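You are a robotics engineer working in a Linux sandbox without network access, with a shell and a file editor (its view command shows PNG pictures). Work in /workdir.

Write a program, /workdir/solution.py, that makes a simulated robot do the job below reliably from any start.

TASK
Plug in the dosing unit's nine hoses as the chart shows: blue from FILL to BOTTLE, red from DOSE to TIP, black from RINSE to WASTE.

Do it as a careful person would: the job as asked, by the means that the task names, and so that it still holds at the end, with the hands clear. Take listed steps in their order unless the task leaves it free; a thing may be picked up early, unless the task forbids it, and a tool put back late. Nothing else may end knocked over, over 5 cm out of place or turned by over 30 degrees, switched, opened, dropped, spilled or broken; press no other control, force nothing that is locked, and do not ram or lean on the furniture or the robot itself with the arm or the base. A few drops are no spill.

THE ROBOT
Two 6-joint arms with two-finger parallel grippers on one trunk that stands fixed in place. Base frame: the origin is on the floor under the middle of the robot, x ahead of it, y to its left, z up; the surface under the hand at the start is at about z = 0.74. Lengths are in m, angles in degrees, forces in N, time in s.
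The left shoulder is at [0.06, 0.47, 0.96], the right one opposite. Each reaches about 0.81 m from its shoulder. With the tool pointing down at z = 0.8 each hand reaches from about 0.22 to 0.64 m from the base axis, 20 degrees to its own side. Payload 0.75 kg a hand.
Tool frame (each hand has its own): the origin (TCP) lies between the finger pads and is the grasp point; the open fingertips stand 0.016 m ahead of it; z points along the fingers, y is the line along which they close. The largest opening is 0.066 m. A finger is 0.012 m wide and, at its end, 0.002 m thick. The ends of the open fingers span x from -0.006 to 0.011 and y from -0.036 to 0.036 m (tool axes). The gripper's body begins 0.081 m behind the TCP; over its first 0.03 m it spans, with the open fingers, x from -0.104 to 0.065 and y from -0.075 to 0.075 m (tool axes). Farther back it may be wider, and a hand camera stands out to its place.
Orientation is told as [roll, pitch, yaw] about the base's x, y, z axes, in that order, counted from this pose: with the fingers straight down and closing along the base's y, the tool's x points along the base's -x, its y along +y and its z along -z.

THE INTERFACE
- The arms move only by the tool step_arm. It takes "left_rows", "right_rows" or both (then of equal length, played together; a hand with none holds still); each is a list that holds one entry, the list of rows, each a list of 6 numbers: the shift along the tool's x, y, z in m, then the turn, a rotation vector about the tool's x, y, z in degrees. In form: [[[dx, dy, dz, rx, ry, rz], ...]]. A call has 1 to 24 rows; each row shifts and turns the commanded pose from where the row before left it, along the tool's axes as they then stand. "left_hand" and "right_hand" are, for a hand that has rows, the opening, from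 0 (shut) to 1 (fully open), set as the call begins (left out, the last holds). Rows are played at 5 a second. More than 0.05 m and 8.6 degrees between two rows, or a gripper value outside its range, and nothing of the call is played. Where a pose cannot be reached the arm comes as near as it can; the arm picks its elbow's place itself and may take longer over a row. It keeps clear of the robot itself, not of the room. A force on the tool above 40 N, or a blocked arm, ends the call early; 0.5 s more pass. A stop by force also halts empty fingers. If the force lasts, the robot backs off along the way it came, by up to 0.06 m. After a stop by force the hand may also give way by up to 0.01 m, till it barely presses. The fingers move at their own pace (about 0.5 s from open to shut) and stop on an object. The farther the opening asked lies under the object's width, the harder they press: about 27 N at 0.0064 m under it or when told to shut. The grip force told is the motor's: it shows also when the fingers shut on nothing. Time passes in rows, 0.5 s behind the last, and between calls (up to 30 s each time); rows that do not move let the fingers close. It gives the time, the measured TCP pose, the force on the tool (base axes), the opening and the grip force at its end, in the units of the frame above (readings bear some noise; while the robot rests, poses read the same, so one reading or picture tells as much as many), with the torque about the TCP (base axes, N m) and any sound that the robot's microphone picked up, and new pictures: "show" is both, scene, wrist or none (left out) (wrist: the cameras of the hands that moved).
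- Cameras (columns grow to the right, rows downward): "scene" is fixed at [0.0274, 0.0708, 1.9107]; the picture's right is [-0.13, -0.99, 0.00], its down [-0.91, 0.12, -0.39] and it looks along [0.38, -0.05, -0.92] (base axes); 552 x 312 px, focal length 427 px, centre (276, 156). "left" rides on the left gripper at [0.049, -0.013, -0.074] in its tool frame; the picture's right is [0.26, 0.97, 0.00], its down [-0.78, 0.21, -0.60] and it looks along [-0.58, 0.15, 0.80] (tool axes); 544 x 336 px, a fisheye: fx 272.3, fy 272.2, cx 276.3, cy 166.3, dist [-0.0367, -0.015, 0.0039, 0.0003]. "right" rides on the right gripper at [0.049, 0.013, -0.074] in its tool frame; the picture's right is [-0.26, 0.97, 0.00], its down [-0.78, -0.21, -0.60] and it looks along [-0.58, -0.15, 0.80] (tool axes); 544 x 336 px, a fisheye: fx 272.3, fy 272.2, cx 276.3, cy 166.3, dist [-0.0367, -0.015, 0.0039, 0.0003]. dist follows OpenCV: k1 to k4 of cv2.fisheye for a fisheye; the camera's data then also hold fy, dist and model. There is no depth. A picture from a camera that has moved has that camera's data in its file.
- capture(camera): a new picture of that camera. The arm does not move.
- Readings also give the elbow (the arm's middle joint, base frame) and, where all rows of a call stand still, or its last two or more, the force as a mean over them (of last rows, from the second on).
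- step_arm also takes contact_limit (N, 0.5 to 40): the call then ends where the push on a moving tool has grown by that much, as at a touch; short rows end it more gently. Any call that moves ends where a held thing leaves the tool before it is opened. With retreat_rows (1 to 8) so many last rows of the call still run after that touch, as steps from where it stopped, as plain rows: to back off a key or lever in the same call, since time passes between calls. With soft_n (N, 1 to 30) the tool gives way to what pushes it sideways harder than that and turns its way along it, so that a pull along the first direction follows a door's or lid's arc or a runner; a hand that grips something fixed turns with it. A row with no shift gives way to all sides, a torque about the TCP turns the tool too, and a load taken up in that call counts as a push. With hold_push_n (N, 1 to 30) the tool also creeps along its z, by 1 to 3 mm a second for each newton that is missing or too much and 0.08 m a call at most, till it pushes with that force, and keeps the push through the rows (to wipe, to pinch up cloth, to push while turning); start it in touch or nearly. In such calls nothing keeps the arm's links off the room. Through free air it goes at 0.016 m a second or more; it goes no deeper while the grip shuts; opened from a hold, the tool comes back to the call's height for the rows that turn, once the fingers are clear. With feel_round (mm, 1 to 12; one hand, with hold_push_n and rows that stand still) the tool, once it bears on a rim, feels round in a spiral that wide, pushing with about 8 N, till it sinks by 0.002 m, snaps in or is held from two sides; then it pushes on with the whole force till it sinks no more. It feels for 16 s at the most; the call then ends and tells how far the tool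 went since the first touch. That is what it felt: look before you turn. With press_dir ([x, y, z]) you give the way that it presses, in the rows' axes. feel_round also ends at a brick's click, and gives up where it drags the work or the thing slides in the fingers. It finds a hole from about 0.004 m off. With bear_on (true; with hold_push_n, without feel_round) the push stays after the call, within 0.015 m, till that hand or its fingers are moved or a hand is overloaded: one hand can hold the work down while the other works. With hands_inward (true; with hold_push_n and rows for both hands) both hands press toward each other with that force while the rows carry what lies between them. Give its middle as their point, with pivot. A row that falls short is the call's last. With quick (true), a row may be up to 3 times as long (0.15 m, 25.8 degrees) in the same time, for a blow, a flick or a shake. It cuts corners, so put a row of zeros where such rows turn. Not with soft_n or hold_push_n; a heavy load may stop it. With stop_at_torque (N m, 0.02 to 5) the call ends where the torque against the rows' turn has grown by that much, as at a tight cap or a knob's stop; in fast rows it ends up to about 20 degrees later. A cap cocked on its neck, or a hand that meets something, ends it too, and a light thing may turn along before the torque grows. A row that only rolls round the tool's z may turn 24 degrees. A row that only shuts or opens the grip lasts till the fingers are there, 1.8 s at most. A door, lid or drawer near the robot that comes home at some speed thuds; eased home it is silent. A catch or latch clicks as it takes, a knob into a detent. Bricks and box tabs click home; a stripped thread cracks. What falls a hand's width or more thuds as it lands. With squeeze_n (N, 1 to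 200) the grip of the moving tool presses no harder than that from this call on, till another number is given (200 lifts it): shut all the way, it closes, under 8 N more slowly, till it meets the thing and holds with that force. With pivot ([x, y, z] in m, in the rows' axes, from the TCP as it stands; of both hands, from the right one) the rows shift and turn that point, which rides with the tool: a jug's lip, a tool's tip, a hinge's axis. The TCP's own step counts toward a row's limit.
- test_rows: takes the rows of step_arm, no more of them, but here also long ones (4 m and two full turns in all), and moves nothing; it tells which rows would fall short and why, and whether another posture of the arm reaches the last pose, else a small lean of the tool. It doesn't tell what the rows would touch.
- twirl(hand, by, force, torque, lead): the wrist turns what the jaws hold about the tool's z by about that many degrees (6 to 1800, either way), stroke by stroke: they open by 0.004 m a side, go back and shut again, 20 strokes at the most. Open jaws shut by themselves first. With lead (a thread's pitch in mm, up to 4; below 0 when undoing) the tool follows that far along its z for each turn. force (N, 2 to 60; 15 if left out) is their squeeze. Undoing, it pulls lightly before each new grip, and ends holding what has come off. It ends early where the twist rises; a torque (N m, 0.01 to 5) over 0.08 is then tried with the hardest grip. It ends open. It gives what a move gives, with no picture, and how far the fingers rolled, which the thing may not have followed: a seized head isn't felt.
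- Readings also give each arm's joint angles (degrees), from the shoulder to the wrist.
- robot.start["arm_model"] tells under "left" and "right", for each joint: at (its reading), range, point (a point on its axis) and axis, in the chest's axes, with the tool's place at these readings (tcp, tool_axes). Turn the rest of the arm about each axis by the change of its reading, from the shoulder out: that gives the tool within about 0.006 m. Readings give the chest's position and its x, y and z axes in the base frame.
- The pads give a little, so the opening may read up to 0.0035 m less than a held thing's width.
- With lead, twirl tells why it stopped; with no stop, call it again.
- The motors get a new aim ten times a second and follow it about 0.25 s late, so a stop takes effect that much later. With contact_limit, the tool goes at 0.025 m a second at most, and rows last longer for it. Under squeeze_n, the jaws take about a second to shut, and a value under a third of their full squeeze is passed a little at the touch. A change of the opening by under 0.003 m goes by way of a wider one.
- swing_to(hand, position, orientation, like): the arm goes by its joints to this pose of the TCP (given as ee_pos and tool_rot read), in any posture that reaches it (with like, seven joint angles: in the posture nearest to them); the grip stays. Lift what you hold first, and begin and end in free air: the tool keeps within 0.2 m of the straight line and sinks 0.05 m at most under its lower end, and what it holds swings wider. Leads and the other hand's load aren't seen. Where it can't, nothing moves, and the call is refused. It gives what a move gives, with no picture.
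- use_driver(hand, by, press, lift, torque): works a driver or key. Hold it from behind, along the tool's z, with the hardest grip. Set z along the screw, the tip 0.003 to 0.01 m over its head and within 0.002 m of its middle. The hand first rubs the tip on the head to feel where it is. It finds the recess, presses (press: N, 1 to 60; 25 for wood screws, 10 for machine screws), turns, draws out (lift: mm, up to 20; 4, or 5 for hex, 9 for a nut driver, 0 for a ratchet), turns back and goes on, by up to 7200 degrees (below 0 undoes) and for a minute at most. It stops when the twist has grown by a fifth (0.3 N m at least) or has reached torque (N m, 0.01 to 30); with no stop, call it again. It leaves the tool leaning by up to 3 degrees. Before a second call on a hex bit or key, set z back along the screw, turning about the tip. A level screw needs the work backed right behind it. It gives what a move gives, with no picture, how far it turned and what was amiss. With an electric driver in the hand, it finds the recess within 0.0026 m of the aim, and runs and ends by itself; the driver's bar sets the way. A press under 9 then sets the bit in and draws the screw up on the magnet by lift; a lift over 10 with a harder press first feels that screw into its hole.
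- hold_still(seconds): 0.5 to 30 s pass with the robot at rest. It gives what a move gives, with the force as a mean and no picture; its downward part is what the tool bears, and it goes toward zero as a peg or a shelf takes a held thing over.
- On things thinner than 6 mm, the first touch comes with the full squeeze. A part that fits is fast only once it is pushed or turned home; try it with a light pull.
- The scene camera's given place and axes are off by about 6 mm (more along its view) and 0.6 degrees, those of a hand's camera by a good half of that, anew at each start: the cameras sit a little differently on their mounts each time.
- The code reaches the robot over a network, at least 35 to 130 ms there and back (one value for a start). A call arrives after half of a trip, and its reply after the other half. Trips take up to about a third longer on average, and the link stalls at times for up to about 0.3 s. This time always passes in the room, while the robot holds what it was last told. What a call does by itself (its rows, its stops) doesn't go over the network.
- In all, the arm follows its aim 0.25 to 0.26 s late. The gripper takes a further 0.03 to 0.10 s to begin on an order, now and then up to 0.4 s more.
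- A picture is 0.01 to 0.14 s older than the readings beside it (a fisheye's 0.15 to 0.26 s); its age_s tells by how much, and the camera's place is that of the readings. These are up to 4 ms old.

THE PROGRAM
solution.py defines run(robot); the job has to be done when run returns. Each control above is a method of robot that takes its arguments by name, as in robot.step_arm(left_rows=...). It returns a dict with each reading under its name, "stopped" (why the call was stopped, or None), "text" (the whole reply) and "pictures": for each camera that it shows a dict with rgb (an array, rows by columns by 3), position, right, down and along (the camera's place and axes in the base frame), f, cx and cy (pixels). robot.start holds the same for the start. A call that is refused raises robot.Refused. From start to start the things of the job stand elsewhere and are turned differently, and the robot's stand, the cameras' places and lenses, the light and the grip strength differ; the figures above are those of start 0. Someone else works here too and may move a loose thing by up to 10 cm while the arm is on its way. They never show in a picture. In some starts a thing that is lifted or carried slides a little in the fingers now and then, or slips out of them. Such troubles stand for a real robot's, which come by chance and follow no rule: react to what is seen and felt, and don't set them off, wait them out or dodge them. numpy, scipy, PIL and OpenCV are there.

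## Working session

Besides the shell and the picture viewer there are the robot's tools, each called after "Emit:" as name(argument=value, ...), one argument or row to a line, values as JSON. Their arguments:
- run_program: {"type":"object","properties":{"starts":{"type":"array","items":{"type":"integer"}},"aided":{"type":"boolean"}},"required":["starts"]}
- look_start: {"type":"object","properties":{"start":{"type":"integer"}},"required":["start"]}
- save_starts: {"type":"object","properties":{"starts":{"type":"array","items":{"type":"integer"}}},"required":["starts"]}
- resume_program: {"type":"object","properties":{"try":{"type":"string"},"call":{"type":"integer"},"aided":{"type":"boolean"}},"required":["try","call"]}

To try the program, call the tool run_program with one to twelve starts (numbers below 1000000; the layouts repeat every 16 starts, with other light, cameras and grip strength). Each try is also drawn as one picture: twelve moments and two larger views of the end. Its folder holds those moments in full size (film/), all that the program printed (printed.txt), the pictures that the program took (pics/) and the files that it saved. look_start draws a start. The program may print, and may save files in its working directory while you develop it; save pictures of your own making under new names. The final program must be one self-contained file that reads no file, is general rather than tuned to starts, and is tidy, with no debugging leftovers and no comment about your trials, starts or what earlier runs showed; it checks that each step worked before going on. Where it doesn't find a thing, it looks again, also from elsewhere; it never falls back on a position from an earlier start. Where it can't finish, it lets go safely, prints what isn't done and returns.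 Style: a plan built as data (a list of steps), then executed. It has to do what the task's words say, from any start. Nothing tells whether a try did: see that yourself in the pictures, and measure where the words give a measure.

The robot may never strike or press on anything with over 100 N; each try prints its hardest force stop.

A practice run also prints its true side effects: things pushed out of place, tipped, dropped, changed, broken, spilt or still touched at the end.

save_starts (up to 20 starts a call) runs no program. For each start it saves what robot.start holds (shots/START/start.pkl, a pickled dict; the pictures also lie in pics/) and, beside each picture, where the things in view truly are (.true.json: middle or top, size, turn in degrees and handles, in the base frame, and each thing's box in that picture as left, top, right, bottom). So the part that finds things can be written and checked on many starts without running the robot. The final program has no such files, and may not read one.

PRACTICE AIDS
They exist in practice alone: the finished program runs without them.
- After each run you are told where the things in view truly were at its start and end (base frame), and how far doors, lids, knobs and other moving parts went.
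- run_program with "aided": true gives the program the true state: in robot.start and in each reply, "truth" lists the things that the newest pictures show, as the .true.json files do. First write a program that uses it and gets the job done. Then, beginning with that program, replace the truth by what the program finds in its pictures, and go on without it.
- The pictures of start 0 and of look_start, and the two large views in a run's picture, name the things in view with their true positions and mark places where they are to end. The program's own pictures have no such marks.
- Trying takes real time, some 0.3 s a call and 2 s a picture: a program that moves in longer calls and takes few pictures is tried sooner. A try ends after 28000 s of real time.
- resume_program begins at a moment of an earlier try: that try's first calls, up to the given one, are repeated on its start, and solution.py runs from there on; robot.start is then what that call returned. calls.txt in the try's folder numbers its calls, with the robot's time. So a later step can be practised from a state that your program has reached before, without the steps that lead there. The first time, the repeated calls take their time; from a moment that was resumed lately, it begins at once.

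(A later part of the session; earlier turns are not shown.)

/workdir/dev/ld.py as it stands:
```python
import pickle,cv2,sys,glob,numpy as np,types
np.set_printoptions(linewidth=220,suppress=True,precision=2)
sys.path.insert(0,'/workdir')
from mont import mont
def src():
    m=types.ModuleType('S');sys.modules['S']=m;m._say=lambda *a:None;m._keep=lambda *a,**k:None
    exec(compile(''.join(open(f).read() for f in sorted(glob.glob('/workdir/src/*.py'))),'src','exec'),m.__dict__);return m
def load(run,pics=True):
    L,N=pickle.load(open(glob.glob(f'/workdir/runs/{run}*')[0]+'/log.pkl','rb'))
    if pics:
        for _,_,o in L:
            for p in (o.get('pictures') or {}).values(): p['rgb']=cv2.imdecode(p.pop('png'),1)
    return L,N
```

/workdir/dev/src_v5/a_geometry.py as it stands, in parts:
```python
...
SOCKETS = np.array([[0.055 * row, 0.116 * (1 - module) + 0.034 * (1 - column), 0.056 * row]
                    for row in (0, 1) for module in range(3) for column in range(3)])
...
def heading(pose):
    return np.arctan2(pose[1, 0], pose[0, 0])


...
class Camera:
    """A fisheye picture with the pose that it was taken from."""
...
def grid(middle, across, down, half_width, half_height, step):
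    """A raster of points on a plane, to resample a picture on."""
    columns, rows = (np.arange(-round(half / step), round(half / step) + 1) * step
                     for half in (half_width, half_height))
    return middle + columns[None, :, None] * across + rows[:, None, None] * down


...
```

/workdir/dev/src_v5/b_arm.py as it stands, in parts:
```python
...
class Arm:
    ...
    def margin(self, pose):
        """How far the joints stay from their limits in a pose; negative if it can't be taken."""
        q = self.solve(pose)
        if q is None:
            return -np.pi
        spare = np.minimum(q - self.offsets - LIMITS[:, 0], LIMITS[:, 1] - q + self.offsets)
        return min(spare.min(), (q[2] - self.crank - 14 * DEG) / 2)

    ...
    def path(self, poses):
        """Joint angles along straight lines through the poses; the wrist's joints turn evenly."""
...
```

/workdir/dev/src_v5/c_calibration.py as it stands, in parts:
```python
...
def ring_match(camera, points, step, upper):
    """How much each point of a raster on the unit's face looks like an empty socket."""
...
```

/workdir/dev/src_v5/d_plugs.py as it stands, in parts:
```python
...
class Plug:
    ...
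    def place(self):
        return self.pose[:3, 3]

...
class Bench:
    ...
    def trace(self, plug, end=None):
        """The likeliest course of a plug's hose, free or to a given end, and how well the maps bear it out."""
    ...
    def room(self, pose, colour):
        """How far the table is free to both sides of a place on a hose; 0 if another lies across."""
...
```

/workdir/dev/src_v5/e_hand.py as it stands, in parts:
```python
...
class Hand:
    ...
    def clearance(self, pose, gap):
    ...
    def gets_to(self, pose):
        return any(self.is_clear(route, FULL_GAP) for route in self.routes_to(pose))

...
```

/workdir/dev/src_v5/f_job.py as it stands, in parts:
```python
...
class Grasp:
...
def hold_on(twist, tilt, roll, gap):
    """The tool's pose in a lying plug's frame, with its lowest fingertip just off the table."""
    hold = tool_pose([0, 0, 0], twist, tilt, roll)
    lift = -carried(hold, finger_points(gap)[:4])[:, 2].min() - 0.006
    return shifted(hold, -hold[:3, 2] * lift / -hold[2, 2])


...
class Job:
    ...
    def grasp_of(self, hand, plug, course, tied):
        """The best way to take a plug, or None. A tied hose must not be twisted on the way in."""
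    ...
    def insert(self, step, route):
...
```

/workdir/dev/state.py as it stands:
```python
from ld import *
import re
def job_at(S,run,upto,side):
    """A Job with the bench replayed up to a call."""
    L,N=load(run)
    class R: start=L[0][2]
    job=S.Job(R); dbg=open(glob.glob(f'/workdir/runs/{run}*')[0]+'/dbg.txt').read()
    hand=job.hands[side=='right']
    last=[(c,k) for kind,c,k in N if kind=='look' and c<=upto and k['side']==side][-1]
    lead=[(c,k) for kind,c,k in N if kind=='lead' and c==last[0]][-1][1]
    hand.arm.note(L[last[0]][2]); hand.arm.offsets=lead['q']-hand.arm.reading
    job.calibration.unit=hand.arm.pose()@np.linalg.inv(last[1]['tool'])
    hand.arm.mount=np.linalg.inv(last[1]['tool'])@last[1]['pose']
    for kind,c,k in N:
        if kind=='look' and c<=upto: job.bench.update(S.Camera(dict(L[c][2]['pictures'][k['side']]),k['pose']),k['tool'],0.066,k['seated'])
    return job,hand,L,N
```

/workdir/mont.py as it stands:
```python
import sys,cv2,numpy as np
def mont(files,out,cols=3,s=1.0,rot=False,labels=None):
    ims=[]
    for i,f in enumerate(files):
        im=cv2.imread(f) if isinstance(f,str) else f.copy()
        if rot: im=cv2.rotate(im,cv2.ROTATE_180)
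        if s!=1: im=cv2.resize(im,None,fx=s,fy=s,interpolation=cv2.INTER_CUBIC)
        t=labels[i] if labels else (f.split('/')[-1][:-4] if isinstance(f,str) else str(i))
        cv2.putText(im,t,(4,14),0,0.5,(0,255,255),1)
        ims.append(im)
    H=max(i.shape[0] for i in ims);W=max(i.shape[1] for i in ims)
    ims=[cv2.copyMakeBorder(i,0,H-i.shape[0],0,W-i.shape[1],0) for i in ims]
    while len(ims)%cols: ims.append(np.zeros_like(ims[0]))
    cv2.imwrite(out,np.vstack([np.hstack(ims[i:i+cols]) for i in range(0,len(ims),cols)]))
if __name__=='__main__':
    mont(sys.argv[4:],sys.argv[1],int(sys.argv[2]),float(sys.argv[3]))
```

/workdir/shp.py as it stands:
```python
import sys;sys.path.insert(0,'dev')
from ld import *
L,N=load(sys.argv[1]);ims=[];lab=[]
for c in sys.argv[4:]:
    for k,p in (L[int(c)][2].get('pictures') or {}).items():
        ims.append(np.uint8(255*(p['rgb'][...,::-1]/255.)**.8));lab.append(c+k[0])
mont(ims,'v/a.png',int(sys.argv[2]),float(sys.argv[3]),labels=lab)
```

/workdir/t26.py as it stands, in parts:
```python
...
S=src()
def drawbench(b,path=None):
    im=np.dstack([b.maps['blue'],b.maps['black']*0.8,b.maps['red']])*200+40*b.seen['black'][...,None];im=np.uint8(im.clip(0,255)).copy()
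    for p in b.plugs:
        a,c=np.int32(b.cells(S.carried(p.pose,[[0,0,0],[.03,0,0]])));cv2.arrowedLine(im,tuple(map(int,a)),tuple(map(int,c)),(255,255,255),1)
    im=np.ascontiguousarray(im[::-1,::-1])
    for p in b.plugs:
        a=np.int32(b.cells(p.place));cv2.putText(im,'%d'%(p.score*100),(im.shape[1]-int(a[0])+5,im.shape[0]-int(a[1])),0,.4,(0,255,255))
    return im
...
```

```bash
cd /workdir; cat > t47.py <<'E'
import sys;sys.path.insert(0,'dev')
from state import *
from t26 import drawbench,S
from itertools import product
run,upto,side=sys.argv[1],int(sys.argv[2]),sys.argv[3]
job,hand,L,N=job_at(S,run,upto,side)
cv2.imwrite('v/b.png',drawbench(job.bench))
for p in job.bench.plugs:
    c,sup=job.bench.trace(p)
    g=job.grasp_of(hand,p,c,False)
    print(p.colour,p.place[:2]*1000,round(S.heading(p.pose)/S.DEG),'score %.2f sup %.2f room %.0f'%(p.score,sup,job.bench.room(p.pose,p.colour)*1000),None if g is None else (round(g.cost,2),hand.gets_to(g.hover)))
    if g is None and len(sys.argv)>4:
        for tw,tilt,roll in product((0,12,-12,25,-25),(20,5,-10,35),(0,10,-10)):
            g=S.Grasp(p,c,S.hold_on(*np.radians([tw,tilt,roll]),0.022),0.022,0)
            print('   ',tw,tilt,roll,'margin %.0f %.0f clear %.0f %.0f'%(hand.margin(g.pose)/S.DEG,hand.margin(g.hover)/S.DEG,hand.clearance(g.pose,0.022)*1000,hand.clearance(g.hover,0.066)*1000))
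E
python3 t47.py 021_start37 26 right; echo; python3 t47.py 021_start37 271 right 1 | head -70
```

```text
red [ -48.81 -434.02] 162 score 0.97 sup 0.90 room 30 (np.float64(0.93), True)
black [-104.73 -366.39] 168 score 0.93 sup 0.90 room 30 (np.float64(0.55), True)
black [ 104.22 -327.69] 9 score 0.48 sup 0.81 room 12 (np.float64(1.72), True)
black [ -17.1  -325.89] -6 score 0.49 sup 0.54 room 30 (np.float64(0.79), True)
blue [ 156.75 -369.1 ] -26 score 0.90 sup 0.80 room 30 (np.float64(0.1), True)
red [ 179.38 -505.56] -19 score 0.89 sup 0.90 room 30 None
black [ 130.79 -411.15] -11 score 0.88 sup 0.90 room 30 (np.float64(0.12), True)
red [ 128.85 -243.55] -26 score 0.97 sup 0.84 room 30 None
blue [ -61.67 -270.19] 160 score 0.97 sup 0.80 room 30 (np.float64(0.03), True)
black [-120.34 -310.11] 175 score 0.94 sup 0.85 room 30 (np.float64(0.3), True)
blue [-118.7   403.37] -169 score 0.96 sup 0.90 room 30 None
blue [116.48 449.68] 11 score 0.95 sup 0.90 room 30 None
red [-65.46 327.64] -170 score 0.99 sup 0.91 room 30 None
black [ 86.24 297.11] 7 score 0.90 sup 0.90 room 30 None
black [-151.61  267.74] -172 score 0.86 sup 0.89 room 30 None
red [170.87 365.89] 10 score 0.86 sup 0.91 room 30 None
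blue [128.07 245.39] 17 score 0.94 sup 0.88 room 30 None
blue [-100.92  174.36] -163 score 0.98 sup 0.89 room 30 None

blue [ -49.73 -322.35] -56 score 0.98 sup 0.93 room 11 (np.float64(1.37), True)
red [ -86.52 -138.71] 154 score 0.95 sup 0.75 room 30 None
    0 20 0 margin 31 33 clear -9 15
    0 20 10 margin 28 33 clear -12 11
    0 20 -10 margin 17 21 clear -6 18
    0 5 0 margin 28 40 clear 5 30
    0 5 10 margin 32 36 clear -0 24
    0 5 -10 margin 16 29 clear 14 36
    0 -10 0 margin 22 32 clear 30 33
    0 -10 10 margin 34 39 clear 22 32
    0 -10 -10 margin 7 19 clear 29 36
    0 35 0 margin 22 26 clear -18 -2
    0 35 10 margin 22 26 clear -23 -7
    0 35 -10 margin 9 14 clear -16 5
    12 20 0 margin 24 24 clear -8 15
    12 20 10 margin 27 32 clear -10 13
    12 20 -10 margin 10 13 clear -7 17
    12 5 0 margin 29 34 clear 6 32
    12 5 10 margin 32 37 clear 2 27
    12 5 -10 margin 19 22 clear 14 38
    12 -10 0 margin 19 29 clear 31 39
    12 -10 10 margin 32 41 clear 26 39
    12 -10 -10 margin 5 17 clear 31 42
    12 35 0 margin 17 19 clear -18 -8
    12 35 10 margin 19 24 clear -23 -11
    12 35 -10 margin 6 9 clear -16 1
    -12 20 0 margin 34 39 clear -5 22
    -12 20 10 margin 29 35 clear -10 14
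    -12 20 -10 margin 23 30 clear -1 29
    -12 5 0 margin 27 39 clear 7 27
    -12 5 10 margin 32 37 clear -0 24
    -12 5 -10 margin 13 26 clear 17 30
    -12 -10 0 margin 25 35 clear 30 28
    -12 -10 10 margin 33 38 clear 21 27
    -12 -10 -10 margin 11 21 clear 33 31
    -12 35 0 margin 26 31 clear -9 15
    -12 35 10 margin 24 29 clear -10 4
    -12 35 -10 margin 12 19 clear -5 24
    25 20 0 margin 16 15 clear -3 21
    25 20 10 margin 26 24 clear -4 17
    25 20 -10 margin 3 4 clear -3 20
    25 5 0 margin 25 22 clear 11 37
    25 5 10 margin 32 31 clear 10 35
    25 5 -10 margin 9 9 clear 12 38
    25 -10 0 margin 16 27 clear 36 47
    25 -10 10 margin 28 38 clear 34 47
    25 -10 -10 margin 4 17 clear 36 49
    25 35 0 margin 11 12 clear -18 -2
    25 35 10 margin 17 21 clear -23 -4
    25 35 -10 margin 0 3 clear -12 1
    -25 20 0 margin 31 41 clear 7 21
    -25 20 10 margin 31 36 clear 3 18
    -25 20 -10 margin 20 32 clear 15 26
    -25 5 0 margin 25 37 clear 12 23
    -25 5 10 margin 33 37 clear 4 19
    -25 5 -10 margin 11 24 clear 24 26
    -25 -10 0 margin 28 38 clear 32 23
    -25 -10 10 margin 32 37 clear 22 22
    -25 -10 -10 margin 15 25 clear 45 27
    -25 35 0 margin 30 37 clear 5 15
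    -25 35 10 margin 27 33 clear -6 4
    -25 35 -10 margin 14 24 clear 16 26
red [ 129.59 -243.07] -26 score 0.96 sup 0.76 room 30 None
    0 20 0 margin 25 31 clear -20 -6
    0 20 10 margin 12 18 clear -6 1
    0 20 -10 margin 21 31 clear -31 -11
    0 5 0 margin 20 30 clear -10 -2
    0 5 10 margin 24 33 clear 5 9
    0 5 -10 margin 15 25 clear -23 -8
    0 -10 0 margin 12 23 clear 1 3Traceback (most recent call last):
  File "/workdir/t47.py", line 15, in <module>
    print('   ',tw,tilt,roll,'margin %.0f %.0f clear %.0f %.0f'%(hand.margin(g.pose)/S.DEG,hand.margin(g.hover)/S.DEG,hand.clearance(g.pose,0.022)*1000,hand.clearance(g.hover,0.066)*1000))
    ~~~~~^^^^^^^^^^^^^^^^^^^^^^^^^^^^^^^^^^^^^^^^^^^^^^^^^^^^^^^^^^^^^^^^^^^^^^^^^^^^^^^^^^^^^^^^^^^^^^^^^^^^^^^^^^^^^^^^^^^^^^^^^^^^^^^^^^^^^^^^^^^^^^^^^^^^^^^^^^^^^^^^^^^^^^^^^^^^^^^^^^^
BrokenPipeError: [Errno 32] Broken pipe
```

```bash
cd /workdir; awk -F'[][ ]' '$2>=197 && $2<=232' runs/021_start46/dbg.txt | cut -c1-150; awk -F'[][ ]' '$2>=222 && $2<=240' runs/021_start44/dbg.txt | cut -c1-150; python3 shp.py 021_start46 3 0.95 200 201 202 209 210 211 212 220 221
```

```text
[199 379.5]   seated ['heard: snap', 'heard: snap']
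[199 379.5] ===== black hose into ALKALI RINSE right
[199 379.5] search
[201 387.0] hover [-174.25 -149.15  -28.  ] -118.21 pitch 0.0 cost 3.29 gap 22.0
[203 394.0]   relocate [-0.47  0.16  0.  ] [ 5.83  0.24 -1.55] 0.41
[204 395.2]     touch 0.0 [ 0.5 -0.4 10. ]
[205 396.3]   down 4.43 [ 0.88 -0.36  2.93] [1.6 1.8 5.2]
[205 396.3] TROUBLE the fingers did not get round the plug
[211 409.8] hover [-174.22 -147.49  -28.  ] -116.42 pitch 0.0 cost 3.29 gap 22.0
[214 420.8]   relocate [-0.84  0.42 -0.  ] [ 1.65  0.58 -0.07] 0.39
[215 423.0]     touch 0.0 [-5.9 -7.6 14.9]
[216 424.1]   down 5.71 [-0.88 -0.28  4.21] [-1.3 -1.2  7.7]
[216 424.1] TROUBLE the fingers did not get round the plug
[222 437.2] hover [-174.05 -147.13  -28.  ] -116.02 pitch 0.0 cost 2.68 gap 32.0
[224 445.1] search
[225 449.2] search
[228 464.6] search
[231 479.4] search
[222 388.7]     push 9.0 [9.37 0.59 0.41] [ 0.16 -0.09 -0.35] [-18.8  -6.9   0.9] 12.9 1
[225 393.6]   seated ['heard: snap', 'heard: snap']
[225 393.6] ===== black hose into ALKALI RINSE right
[225 393.6] search
[227 401.0] hover [-154.08 -159.02  -28.  ] -105.43 pitch 0.0 cost 1.26 gap 22.0
[229 408.5]   relocate [-0.47  0.58  0.  ] [ 0.74  0.23 -0.42] 0.37
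[230 410.7]     touch 0.0 [-4.  -3.3  7.1]
[231 411.7]   down 4.45 [-3.39  1.96  2.95] [-2.8 -3.9  1.9]
[231 411.7] TROUBLE the fingers did not get round the plug
[236 422.9] hover [-154.92 -159.78  -28.  ] -105.45 pitch 0.0 cost 1.23 gap 31.0
[238 431.9]   relocate [-0.55  0.22  0.  ] [0.   0.28 1.32] 0.36
[239 434.0]     touch 0.0 [0.1 1.  5. ]
[240 434.9]     touch -0.49 [-0.3  0.2  7.3]
```

View /workdir/v/a.png

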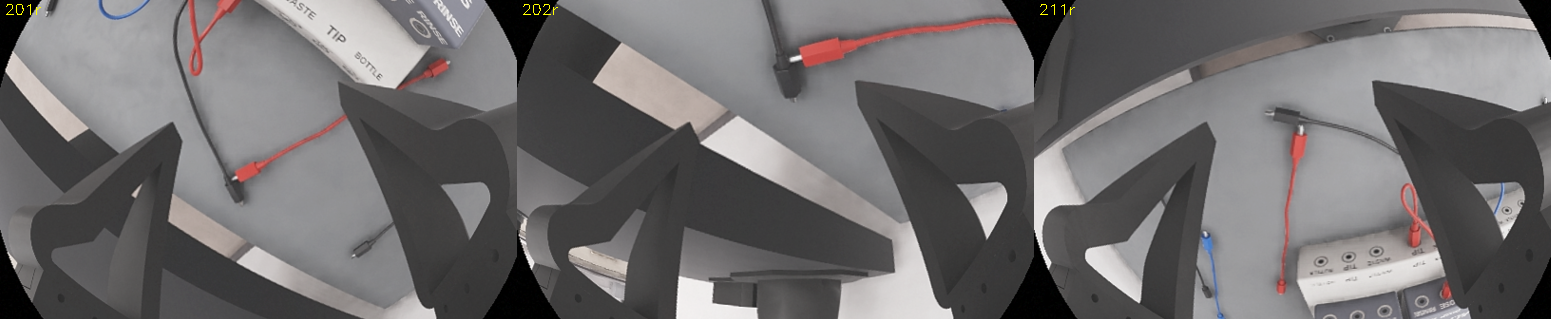

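```bash
cd /workdir; awk -F'[][ ]' '$2>=630 && $2<=668' runs/021_start46/dbg.txt | cut -c1-150; grep landing runs/021_start46/dbg.txt | cut -c1-250; awk -F'[][ ]' '$2>=128 && $2<=146' runs/021_start42/dbg.txt | cut -c1-150; python3 shp.py 021_start46 3 0.95 634 635 636 637 638 639 641 662 663
```

```text
[630 1288.9] hover [-121.93  233.05  -28.  ] 93.19 pitch 0.0 cost 2.04 gap 22.0
[633 1303.2] search
[636 1317.9] hover [-128.16  232.95  -28.  ] 99.74 pitch 0.0 cost 2.09 gap 22.0
[639 1333.5] search
[642 1348.9] search
[645 1363.7] search
[648 1377.2] search
[649 1381.0] search
[651 1389.5] hover [-129.16  252.24  -28.  ] 92.41 pitch 0.0 cost 1.7 gap 22.0
[652 1395.6] search
[653 1401.4] search
[654 1405.2] search
[655 1409.4] hover [-128.85  247.11  -28.  ] 88.41 pitch 0.29 cost 2.01 gap 22.0
[656 1415.5] search
[657 1421.3] search
[658 1425.2] search
[659 1429.7] hover [-129.25  250.82  -28.  ] 93.45 pitch 0.05 cost 1.77 gap 22.0
[660 1435.8] search
[661 1441.8] search
[662 1445.6] hover [-128.33  252.8   -28.  ] 93.19 pitch 0.0 cost 1.75 gap 22.0
[664 1455.3]   relocate [0.18 0.28 0.  ] [0.02 0.79 0.02] 0.46
[667 1458.2]     touch 0.0 [-2.6  3.3  4.2]
[668 1459.0]     touch -0.1 [-2.2  2.4  4.4]
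[35 111.2] landing 1.06 80.0 [-89.52 206.79 -28.  ] [np.float64(2.6), np.float64(2.5), np.float64(1.6), np.float64(1.8), np.float64(2.0), np.float64(2.0), np.float64(1.7), np.float64(1.3), np.float64(1.1), np.float64(1.1), np.float64(1.3), np.float64
[105 229.3] landing 0.22 76.0 [ -99.48 -207.    -28.  ] [np.float64(1.9), np.float64(1.7), np.float64(1.4), np.float64(1.1), np.float64(0.8), np.float64(0.6), np.float64(0.4), np.float64(0.2), np.float64(0.3), np.float64(0.5), np.float64(0.8), np.flo
[142 292.7] landing 1.88 48.0 [-166.87 -139.77  -28.  ] [np.float64(1.9), np.float64(2.3), np.float64(2.4), np.float64(2.2), np.float64(1.9), np.float64(2.0), np.float64(2.1), np.float64(2.4), np.float64(2.5)]
[287 717.0] landing 1.06 72.0 [-109.58 -171.97  -28.  ] [np.float64(6.4), np.float64(5.7), np.float64(4.3), np.float64(2.9), np.float64(1.9), np.float64(1.2), np.float64(1.1), np.float64(1.3), np.float64(1.5)]
[342 818.9] landing 0.32 92.0 [ -61.62 -315.05  -28.  ] [np.float64(2.4), np.float64(2.3), np.float64(2.3), np.float64(2.3), np.float64(2.2), np.float64(2.0), np.float64(1.7), np.float64(1.4), np.float64(1.2), np.float64(0.9), np.float64(0.6), np.flo
[374 875.1] landing 0.43 76.0 [ -99.48 -289.    -28.  ] [np.float64(1.5), np.float64(1.3), np.float64(1.1), np.float64(0.9), np.float64(0.7), np.float64(0.5), np.float64(0.4), np.float64(0.4), np.float64(0.9), np.float64(1.3), np.float64(1.6), np.flo
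[410 930.3] landing 0.16 60.0 [-139.61 -243.37  -28.  ] [np.float64(0.7), np.float64(0.5), np.float64(0.3), np.float64(0.2), np.float64(0.5), np.float64(0.9), np.float64(1.3), np.float64(1.7), np.float64(1.8), np.float64(1.8), np.float64(1.8), np.flo
[536 1127.8] landing 0.49 92.0 [-61.62 315.05 -28.  ] [np.float64(3.3), np.float64(2.1), np.float64(1.9), np.float64(1.7), np.float64(1.6), np.float64(1.5), np.float64(1.5), np.float64(1.5), np.float64(1.4), np.float64(1.2), np.float64(0.9), np.float
[570 1190.8] landing 0.83 64.0 [-129.76  282.15  -28.  ] [np.float64(2.5), np.float64(1.3), np.float64(1.1), np.float64(0.9), np.float64(0.8), np.float64(1.0), np.float64(1.3), np.float64(1.7), np.float64(2.3), np.float64(2.6), np.float64(2.6), np.fl
[605 1244.7] landing 0.62 56.0 [-149.15  237.36  -28.  ] [np.float64(1.7), np.float64(1.6), np.float64(0.6), np.float64(0.8), np.float64(1.4), np.float64(1.9), np.float64(2.2), np.float64(2.3), np.float64(2.2), np.float64(2.0), np.float64(1.9), np.fl
[130 260.1]   relocate [-0.03  0.26  0.  ] [-0.01  0.07  5.22] 0.19
[131 262.2]     touch 0.0 [-5.3 -0.8  3.8]
[132 263.0]     touch -0.9 [-4.9 -0.4  3.7]
[133 263.7]     touch -2.01 [-5.8 -0.9  2.8]
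[134 264.5]     touch -2.51 [-6.1  0.6  5.2]
[135 265.2]     touch -2.61 [-8.1 -0.9  9.3]
[136 266.2]   down -0.99 [-1.11 -0.16  0.  ] [-4.8 -0.3 -1.3]
[137 267.6] TROUBLE the right hand does not hold a plug
[143 282.2] hover [ 142.31 -391.19  -28.  ] -5.51 pitch 0.43 cost 0.15 gap 32.0
[145 289.5]   relocate [-2.03  0.57  1.17] [-0.54  3.55 -0.43] 0.42
```

View /workdir/v/a.png

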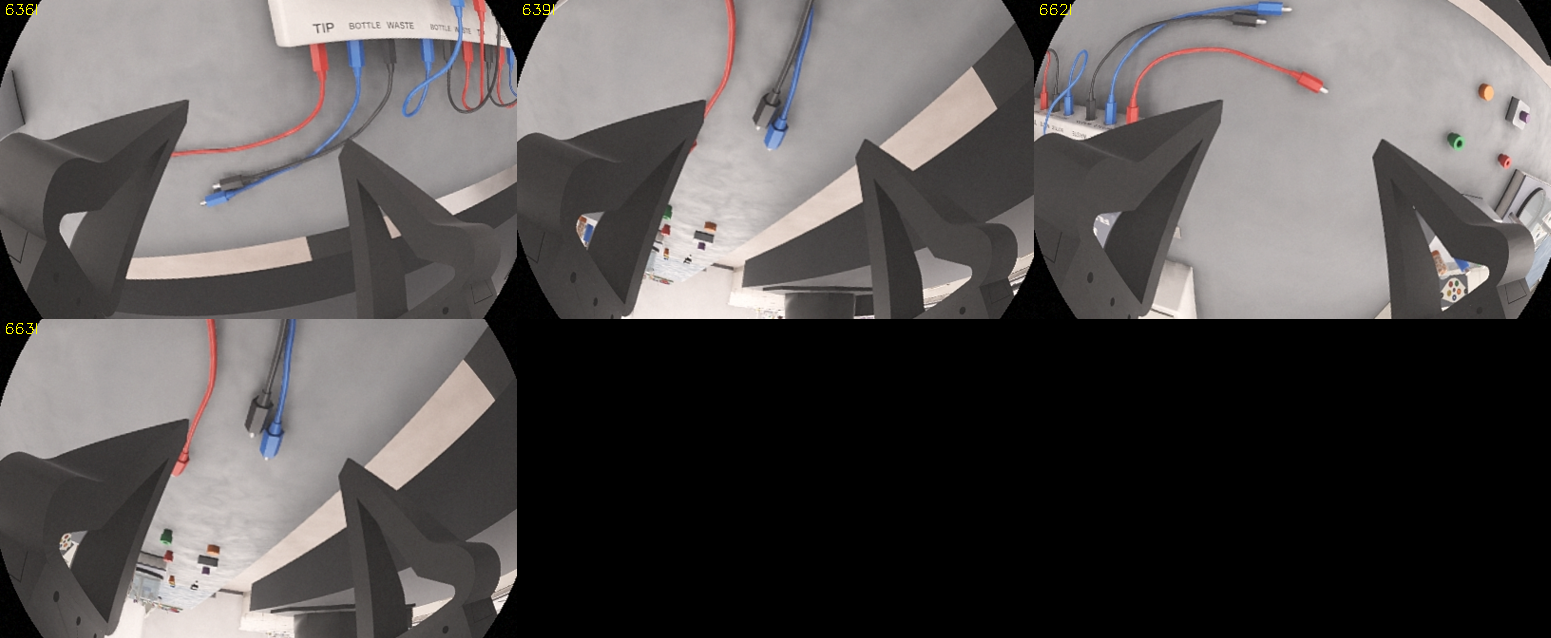

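```bash
cd /workdir; cat > t48.py <<'E'
import sys;sys.path.insert(0,'dev')
from ld import *
S=src()
run,a,b,col=sys.argv[1],int(sys.argv[2]),int(sys.argv[3]),sys.argv[4]
L,N=load(run)
for kind,c,k in N:
    if a<=c<=b and kind=='candidate' and k['colour']==col: print(c,'  cand',k['pose'][:2,3]*1000,round(S.heading(k['pose'])/S.DEG),'pitch %.0f score %.2f thick %.2f'%(np.arcsin(-k['pose'][2,0])/S.DEG,k['score'],k['thick']))
    if a<=c<=b and kind=='look': print(c,'LOOK',k['pose'][:3,3]*1000,[(np.round(p[:2,3]*1000).tolist(),round(S.heading(p)/S.DEG),round(float(s),2)) for cc,p,s in k['plugs'] if cc==col])
E
python3 t48.py 021_start46 630 664 black | cut -c1-200 | awk '!/cand/ || / 2[2-6][0-9]\./'; python3 t26.py 021_start46:636:639:662:663
```

```text
630   cand [-122.69  232.66] 90 pitch -0 score 0.61 thick 0.82
630 LOOK [ 13.17 279.64  97.74] [([-122.0, 233.0], 93, 0.61), ([-115.0, -162.0], -103, 0.49), ([81.0, 526.0], 18, 0.48)]
633   cand [-127.5  235. ] 85 pitch -0 score -0.03 thick 0.80
633 LOOK [-99.69 119.19 101.45] [([-115.0, -162.0], -103, 0.49), ([81.0, 526.0], 18, 0.48)]
636   cand [-128.  235.] 95 pitch -0 score 0.56 thick 0.83
636 LOOK [  5.69 206.04 211.34] [([-128.0, 233.0], 100, 0.56), ([-115.0, -162.0], -103, 0.49), ([81.0, 526.0], 18, 0.48)]
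639   cand [-127.07  235.74] -105 pitch -0 score 0.19 thick 0.80
639 LOOK [-94.08 123.07 100.22] [([-115.0, -162.0], -103, 0.49), ([81.0, 526.0], 18, 0.48)]
642 LOOK [-44.9  146.68 212.66] [([-115.0, -162.0], -103, 0.49), ([81.0, 526.0], 18, 0.48)]
645 LOOK [ 33.39 153.67 212.2 ] [([-115.0, -162.0], -103, 0.49), ([81.0, 526.0], 18, 0.48)]
648   cand [-128.5  233.5] 95 pitch -0 score 0.37 thick 0.76
648 LOOK [-71.16 115.07 212.48] [([-115.0, -162.0], -103, 0.49), ([81.0, 526.0], 18, 0.48)]
649 LOOK [-78.17  74.   211.18] [([-115.0, -162.0], -103, 0.49), ([81.0, 526.0], 18, 0.48)]
651   cand [-129.73  252.07] 90 pitch -0 score 0.95 thick 0.82
651 LOOK [-218.14  208.99  235.24] [([-129.0, 252.0], 92, 0.95), ([-115.0, -162.0], -103, 0.49), ([81.0, 526.0], 18, 0.48)]
652   cand [-127.25  234.76] -105 pitch -0 score 0.20 thick 0.77
652 LOOK [-109.88  137.74  105.87] [([-115.0, -162.0], -103, 0.49), ([81.0, 526.0], 18, 0.48)]
653 LOOK [ 11.55 217.11 227.22] [([-61.0, 525.0], 114, 0.63), ([82.0, 528.0], 9, 0.52), ([-115.0, -162.0], -103, 0.49)]
654 LOOK [ 10.98 376.26 231.29] [([82.0, 528.0], 9, 0.52), ([-115.0, -162.0], -103, 0.49)]
655   cand [-129.  246.] 90 pitch -0 score 0.64 thick 0.69
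655 LOOK [-217.54  378.31  233.43] [([-129.0, 247.0], 88, 0.64), ([82.0, 528.0], 9, 0.52), ([-115.0, -162.0], -103, 0.49)]
656   cand [-128.06  235.92] 85 pitch -0 score -0.00 thick 0.79
656 LOOK [-117.57  134.06   96.69] [([82.0, 528.0], 9, 0.52), ([-115.0, -162.0], -103, 0.49)]
657 LOOK [-215.2    47.43  228.76] [([82.0, 528.0], 9, 0.52)]
658 LOOK [-367.29   12.22  230.59] [([-118.0, 159.0], -73, 0.53), ([-88.0, 129.0], -44, 0.51), ([82.0, 528.0], 9, 0.52)]
659   cand [-129.74  247.91] 90 pitch -0 score 0.73 thick 0.73
659 LOOK [-125.2   157.93  226.83] [([-129.0, 251.0], 93, 0.73), ([82.0, 528.0], 9, 0.52)]
660   cand [-128.5  236. ] 85 pitch -0 score -0.01 thick 0.78
660 LOOK [-107.21  138.99  104.1 ] [([82.0, 528.0], 9, 0.52)]
661 LOOK [ 25.53 284.55 228.94] [([67.0, 529.0], 5, 0.48)]
662   cand [-128.5  251. ] 95 pitch -0 score 0.90 thick 0.83
662 LOOK [-109.99  297.71  235.8 ] [([-128.0, 253.0], 93, 0.9), ([67.0, 529.0], 5, 0.48)]
663   cand [-127.5  249. ] 95 pitch -0 score 0.52 thick 0.77
663 LOOK [-105.6   138.86   99.29] [([-128.0, 252.0], 93, 0.52), ([67.0, 529.0], 5, 0.48)]
51.700209617614746
```

View /workdir/v/a.png

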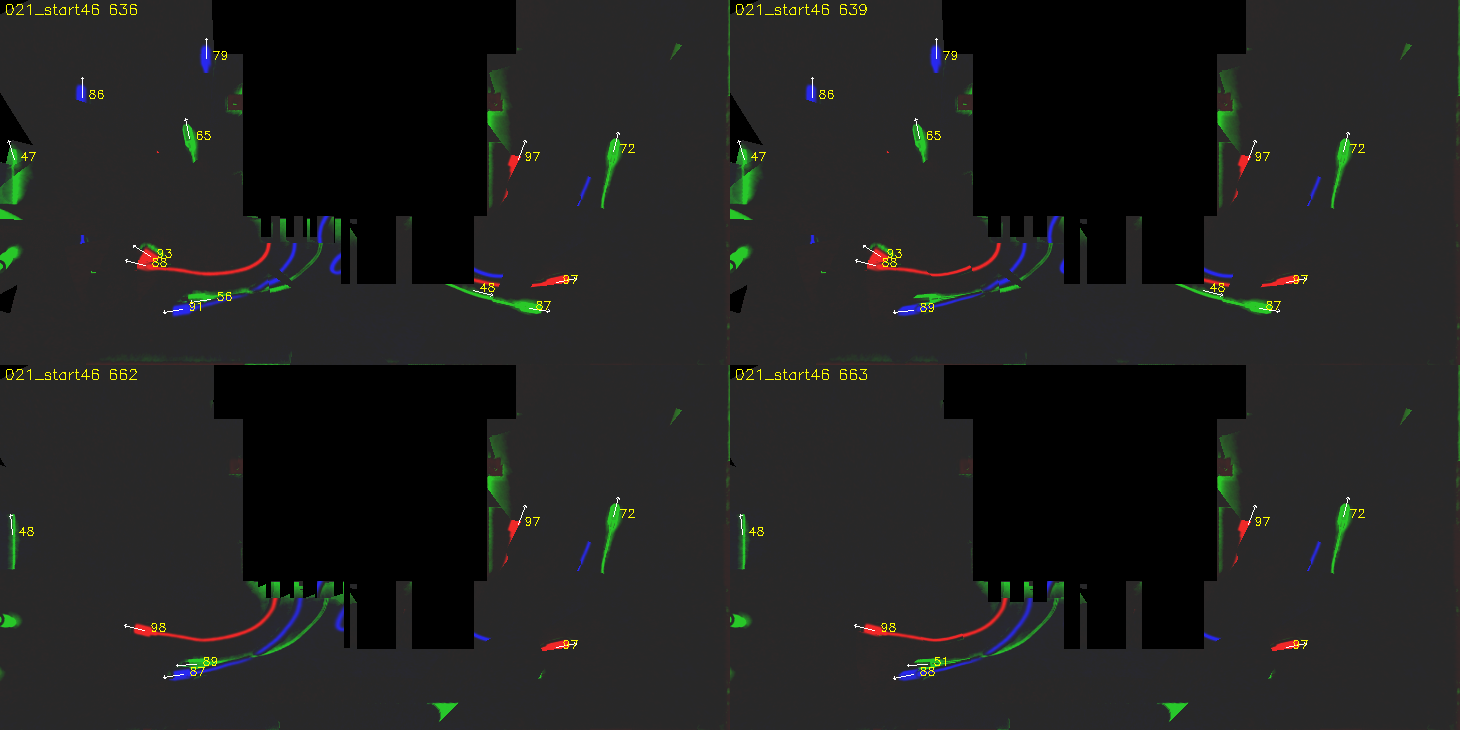

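```bash
cd /workdir; python3 - <<'E'
import sys;sys.path.insert(0,'dev')
from ld import *
for run in ('021_start37','021_start42'):
    L,N=load(run,False)
    for i,(n,k,o) in enumerate(L):
        t=[l for l in o.get('text','').splitlines() if l.startswith('heard') and 'snap' not in l]
        if t: print(run,i,t,o['time'],o['right_ee_pos'],o['right_ft_force'],o['right_finger_gap'])
E
awk -F'[][ ]' '$2>=625 && $2<=690' runs/021_start37/dbg.txt | grep -vE "steer|touch|push" | cut -c1-150; python3 shp.py 021_start37 3 0.95 626 645 646 647 654 656 657 677 678
```

```text
021_start37 630 ['heard: pop'] 1230.8 [0.386, -0.2433, 0.7661] [-10.0, -2.8, 4.8] 0.0213
021_start37 640 ['heard: pop, pop'] 1244.5 [0.3619, -0.2822, 0.8775] [6.3, 4.7, -3.2] 0.0024
021_start42 512 ['heard: thud'] 849.2 [0.334, -0.4386, 1.0875] [-0.2, 0.1, -0.6] 0.0655
[625 1220.6] TROUBLE no red plug lies where it can be taken
[625 1220.6] landing 0.06 76.0 [ -99.48 -289.    -28.  ] [np.float64(1.5), np.float64(1.3), np.float64(1.1), np.float64(0.9), np.float64(0.7), np.floa
[626 1225.4] draw out [ -35.37 -165.51  -16.73] -26.2 [-112.64 -233.56   -8.73] 103.36
[639 1239.5]   pinched 2.4
[645 1259.9] hover [-101.74 -305.11  -28.  ] -50.02 pitch 0.48 cost 0.03 gap 32.0
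[647 1268.5]   relocate [0.14 0.31 0.  ] [-0.94  0.06  0.13] 0.52
[651 1272.4]   down -0.19 [-0.98  1.26  0.  ] [-1.5  0.6  1.6]
[653 1276.5]   held [-1.39  0.12 13.83] off [ 1.    0.12 -1.02 -2.15 -3.63 -0.38] scores 0.41 0.46 SLID 11.5
[653 1276.5] landing 0.37 76.0 [ -99.48 -289.    -28.  ] [np.float64(1.7), np.float64(1.6), np.float64(1.5), np.float64(1.4), np.float64(1.2), np.floa
[657 1294.1]   align 54 [ 0.2  -0.23  0.2 ]
[657 1294.1]   held [-1.09  0.14 15.19] off [ 0.1   0.02 -1.39 -0.86  0.07 -0.11] scores 0.29 0.41 SLID 11.2
[658 1295.7]   align 57 [ 0.43 -0.31  0.21]
[658 1295.7]   held [-1.13  0.13 15.24] off [ 0.05 -0.01 -0.04 -2.11 -0.02 -0.12] scores 0.46 0.46  11.2
[676 1313.7]   seated ['heard: pop, pop', 'heard: snap']
[676 1313.7] ===== red hose into HARDNESS DOSE right
[676 1313.7] search
[678 1321.1] hover [-121.16 -287.17  -28.  ] -91.3 pitch 0.15 cost 1.15 gap 22.0
[680 1329.6]   relocate [-0.05 -0.45  0.  ] [-4.48  1.47 -0.25] 0.43
[682 1332.9]   down 2.97 [ 2.38 -0.75  1.47] [-3.6 -2.1  3.2]
[684 1336.9]   held [ 0.53  0.25 13.71] off [ 2.25  0.25 -0.4  -5.86  2.53 -0.31] scores 0.38 0.4  12.6
[685 1342.2]   align 23 [-0.14 -0.23  0.43]
[685 1342.2]   held [ 0.45  0.39 13.88] off [ 0.14  0.14 -0.13 -6.11 -0.77 -0.25] scores 0.34 0.35  12.6
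[686 1344.9]   align 22 [0.89 0.02 0.05]
[686 1344.9]   held [ 0.41  0.34 13.79] off [ 0.14  0.09 -0.03 -5.49 -0.74 -0.31] scores 0.36 0.37  12.6
```

View /workdir/v/a.png

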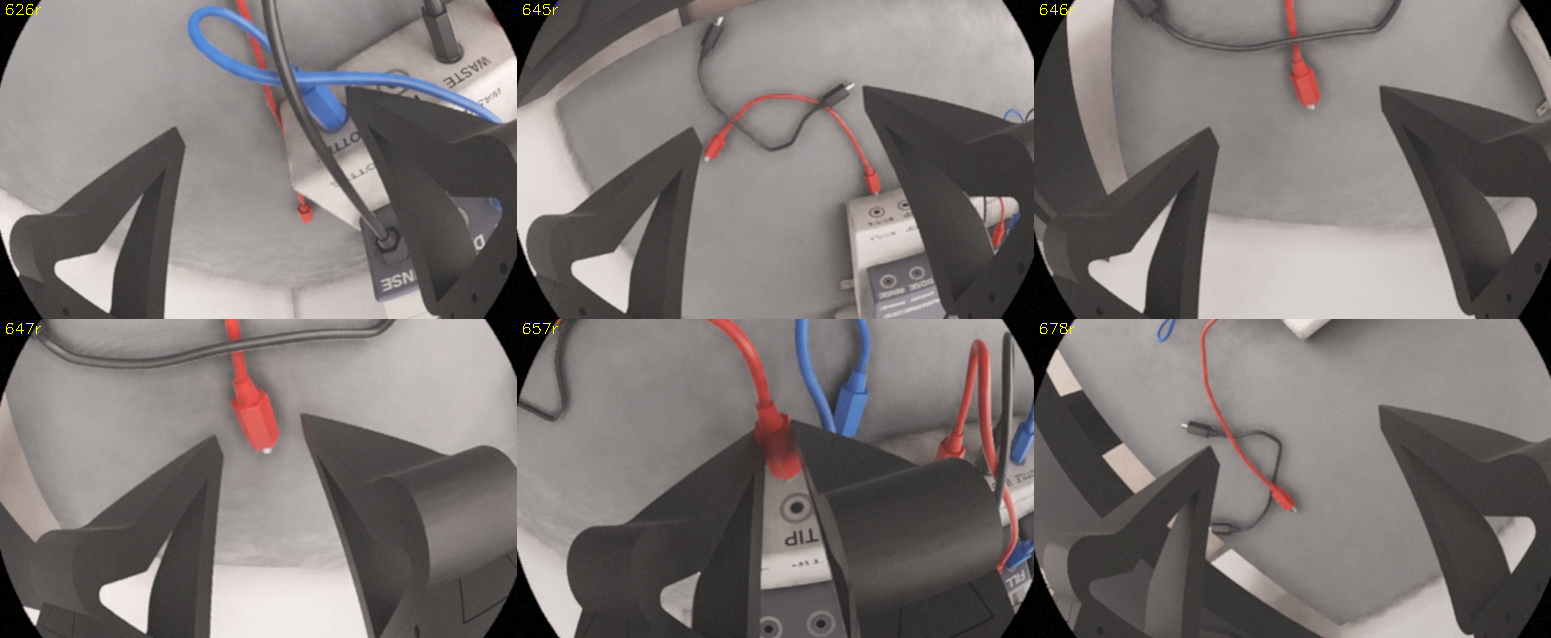

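```bash
cd /workdir; grep inspect runs/021_start37/dbg.txt | tail -6; python3 shp.py 021_start37 2 1.3 709 707; cat dev/ed.py
```

```text
[709 1382.3] inspect 6 0.36 True
[709 1382.3] inspect 7 0.44 True
[709 1382.3] inspect 8 0.91 True
[709 1382.3] inspect 15 0.24 True
[709 1382.3] inspect 16 0.2 True
[709 1382.3] inspect 17 0.94 True
def sub(f,a,b,cnt=1):
    s=open(f).read();assert s.count(a)>=1,(f,a[:60]);open(f,'w').write(s.replace(a,b) if cnt==0 else s.replace(a,b,cnt))
def between(f,a,b,new):
    s=open(f).read();i=s.index(a);j=s.index(b,i);open(f,'w').write(s[:i]+new+s[j:])
A,B,C,D,E,F=('/workdir/src/'+n+'.py' for n in 'a_geometry b_arm c_calibration d_plugs e_hand f_job'.split())
```

View /workdir/v/a.png

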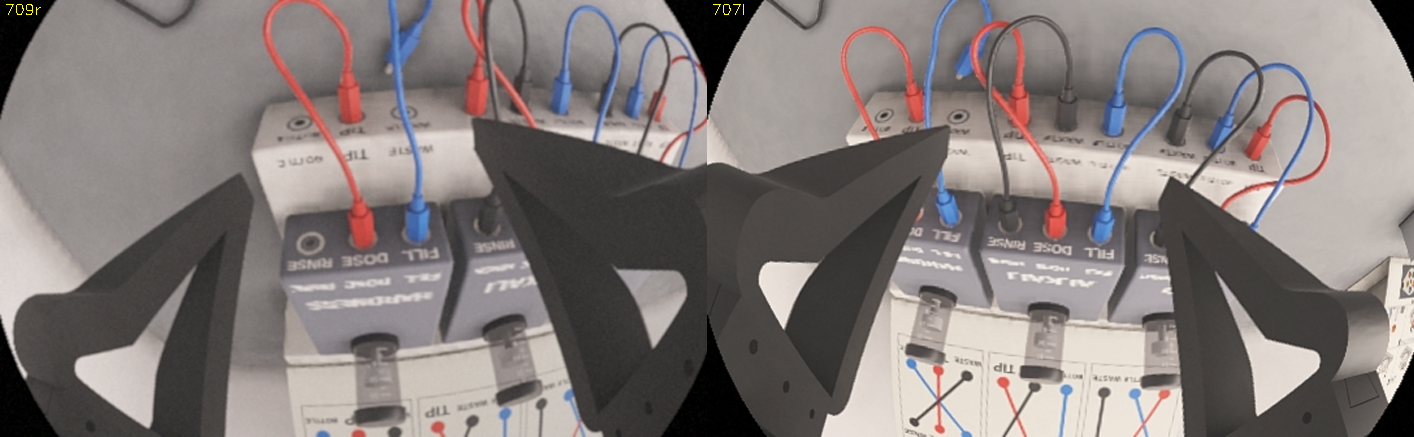

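```bash
cd /workdir; cat > t49.py <<'E'
import sys;sys.path.insert(0,'dev')
from ld import *
S=src()
for run in sys.argv[1:]:
    L,N=load(run); hi=[];lo=[]
    for kind,c,k in N:
        if kind=='inspect':
            cam=S.Camera(dict(L[c][2]['pictures'][k['side']]),k['pose'])
            for s in range(18):
                m=S.ring_match(cam,S.grid(S.SOCKETS[s],S.Y,S.Z,0.013,0.013,0.0005),0.0005,s>8).max()
                (hi if s in k['seated'] else lo).append((round(float(m),2),s,k['module']))
    print(run,sorted(hi)[-4:],sorted(lo)[-6:])
E
python3 t49.py 021_start37 021_start46 021_start44 021_start42 021_start41 021_start33 021_start34 021_start35 019_start24 019_start25 019_start27 019_start28 019_start29 019_start31 020_start0 020_start1
```

```text
021_start37 [(0.91, 8, 2), (0.94, 6, 1), (0.94, 8, 1), (0.94, 17, 2)] [(0.91, 7, 0), (0.91, 7, 0), (0.94, 7, 1), (0.94, 7, 1), (0.94, 16, 2), (0.95, 16, 2)]
021_start46 [(0.52, 2, 1), (0.53, 14, 1), (0.55, 11, 0), (0.59, 17, 2)] []
021_start44 [(0.54, 0, 1), (0.55, 11, 1), (0.56, 14, 1), (0.56, 17, 2)] []
021_start42 [(0.53, 4, 2), (0.54, 14, 2), (0.61, 17, 2), (0.64, 11, 0)] []
021_start41 [(0.52, 3, 2), (0.53, 8, 0), (0.53, 14, 2), (0.59, 14, 1)] []
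021_start33 [(0.53, 1, 2), (0.54, 11, 0), (0.56, 17, 2), (0.57, 14, 1)] []
021_start34 [(0.54, 11, 0), (0.57, 14, 1), (0.58, 14, 2), (0.59, 17, 2)] []
021_start35 [(0.52, 14, 1), (0.54, 1, 2), (0.56, 0, 1), (0.59, 17, 2)] []
019_start24 [(0.51, 0, 1), (0.51, 4, 2), (0.61, 14, 1), (0.64, 17, 2)] []
019_start25 [(0.47, 6, 1), (0.51, 1, 2), (0.58, 17, 2), (0.62, 11, 0)] []
019_start27 [(0.48, 11, 0), (0.51, 0, 1), (0.51, 14, 1), (0.61, 17, 2)] []
019_start28 [(0.57, 14, 1), (0.58, 11, 0), (0.61, 17, 2), (0.62, 17, 2)] [(0.16, 9, 2), (0.19, 9, 1), (0.21, 9, 2), (0.95, 9, 0), (0.95, 9, 0), (0.96, 9, 0)]
019_start29 [(0.54, 14, 1), (0.55, 4, 2), (0.56, 11, 0), (0.58, 17, 2)] []
019_start31 [(0.53, 11, 0), (0.55, 4, 2), (0.55, 17, 2), (0.57, 14, 1)] []
020_start0 [(0.58, 11, 0), (0.58, 14, 1), (0.59, 11, 0), (0.6, 14, 1)] [(0.93, 15, 2), (0.93, 15, 2), (0.94, 15, 2), (0.96, 15, 1), (0.97, 15, 1), (0.97, 15, 1)]
020_start1 [(0.52, 2, 1), (0.53, 14, 2), (0.54, 4, 2), (0.59, 17, 2)] []
```

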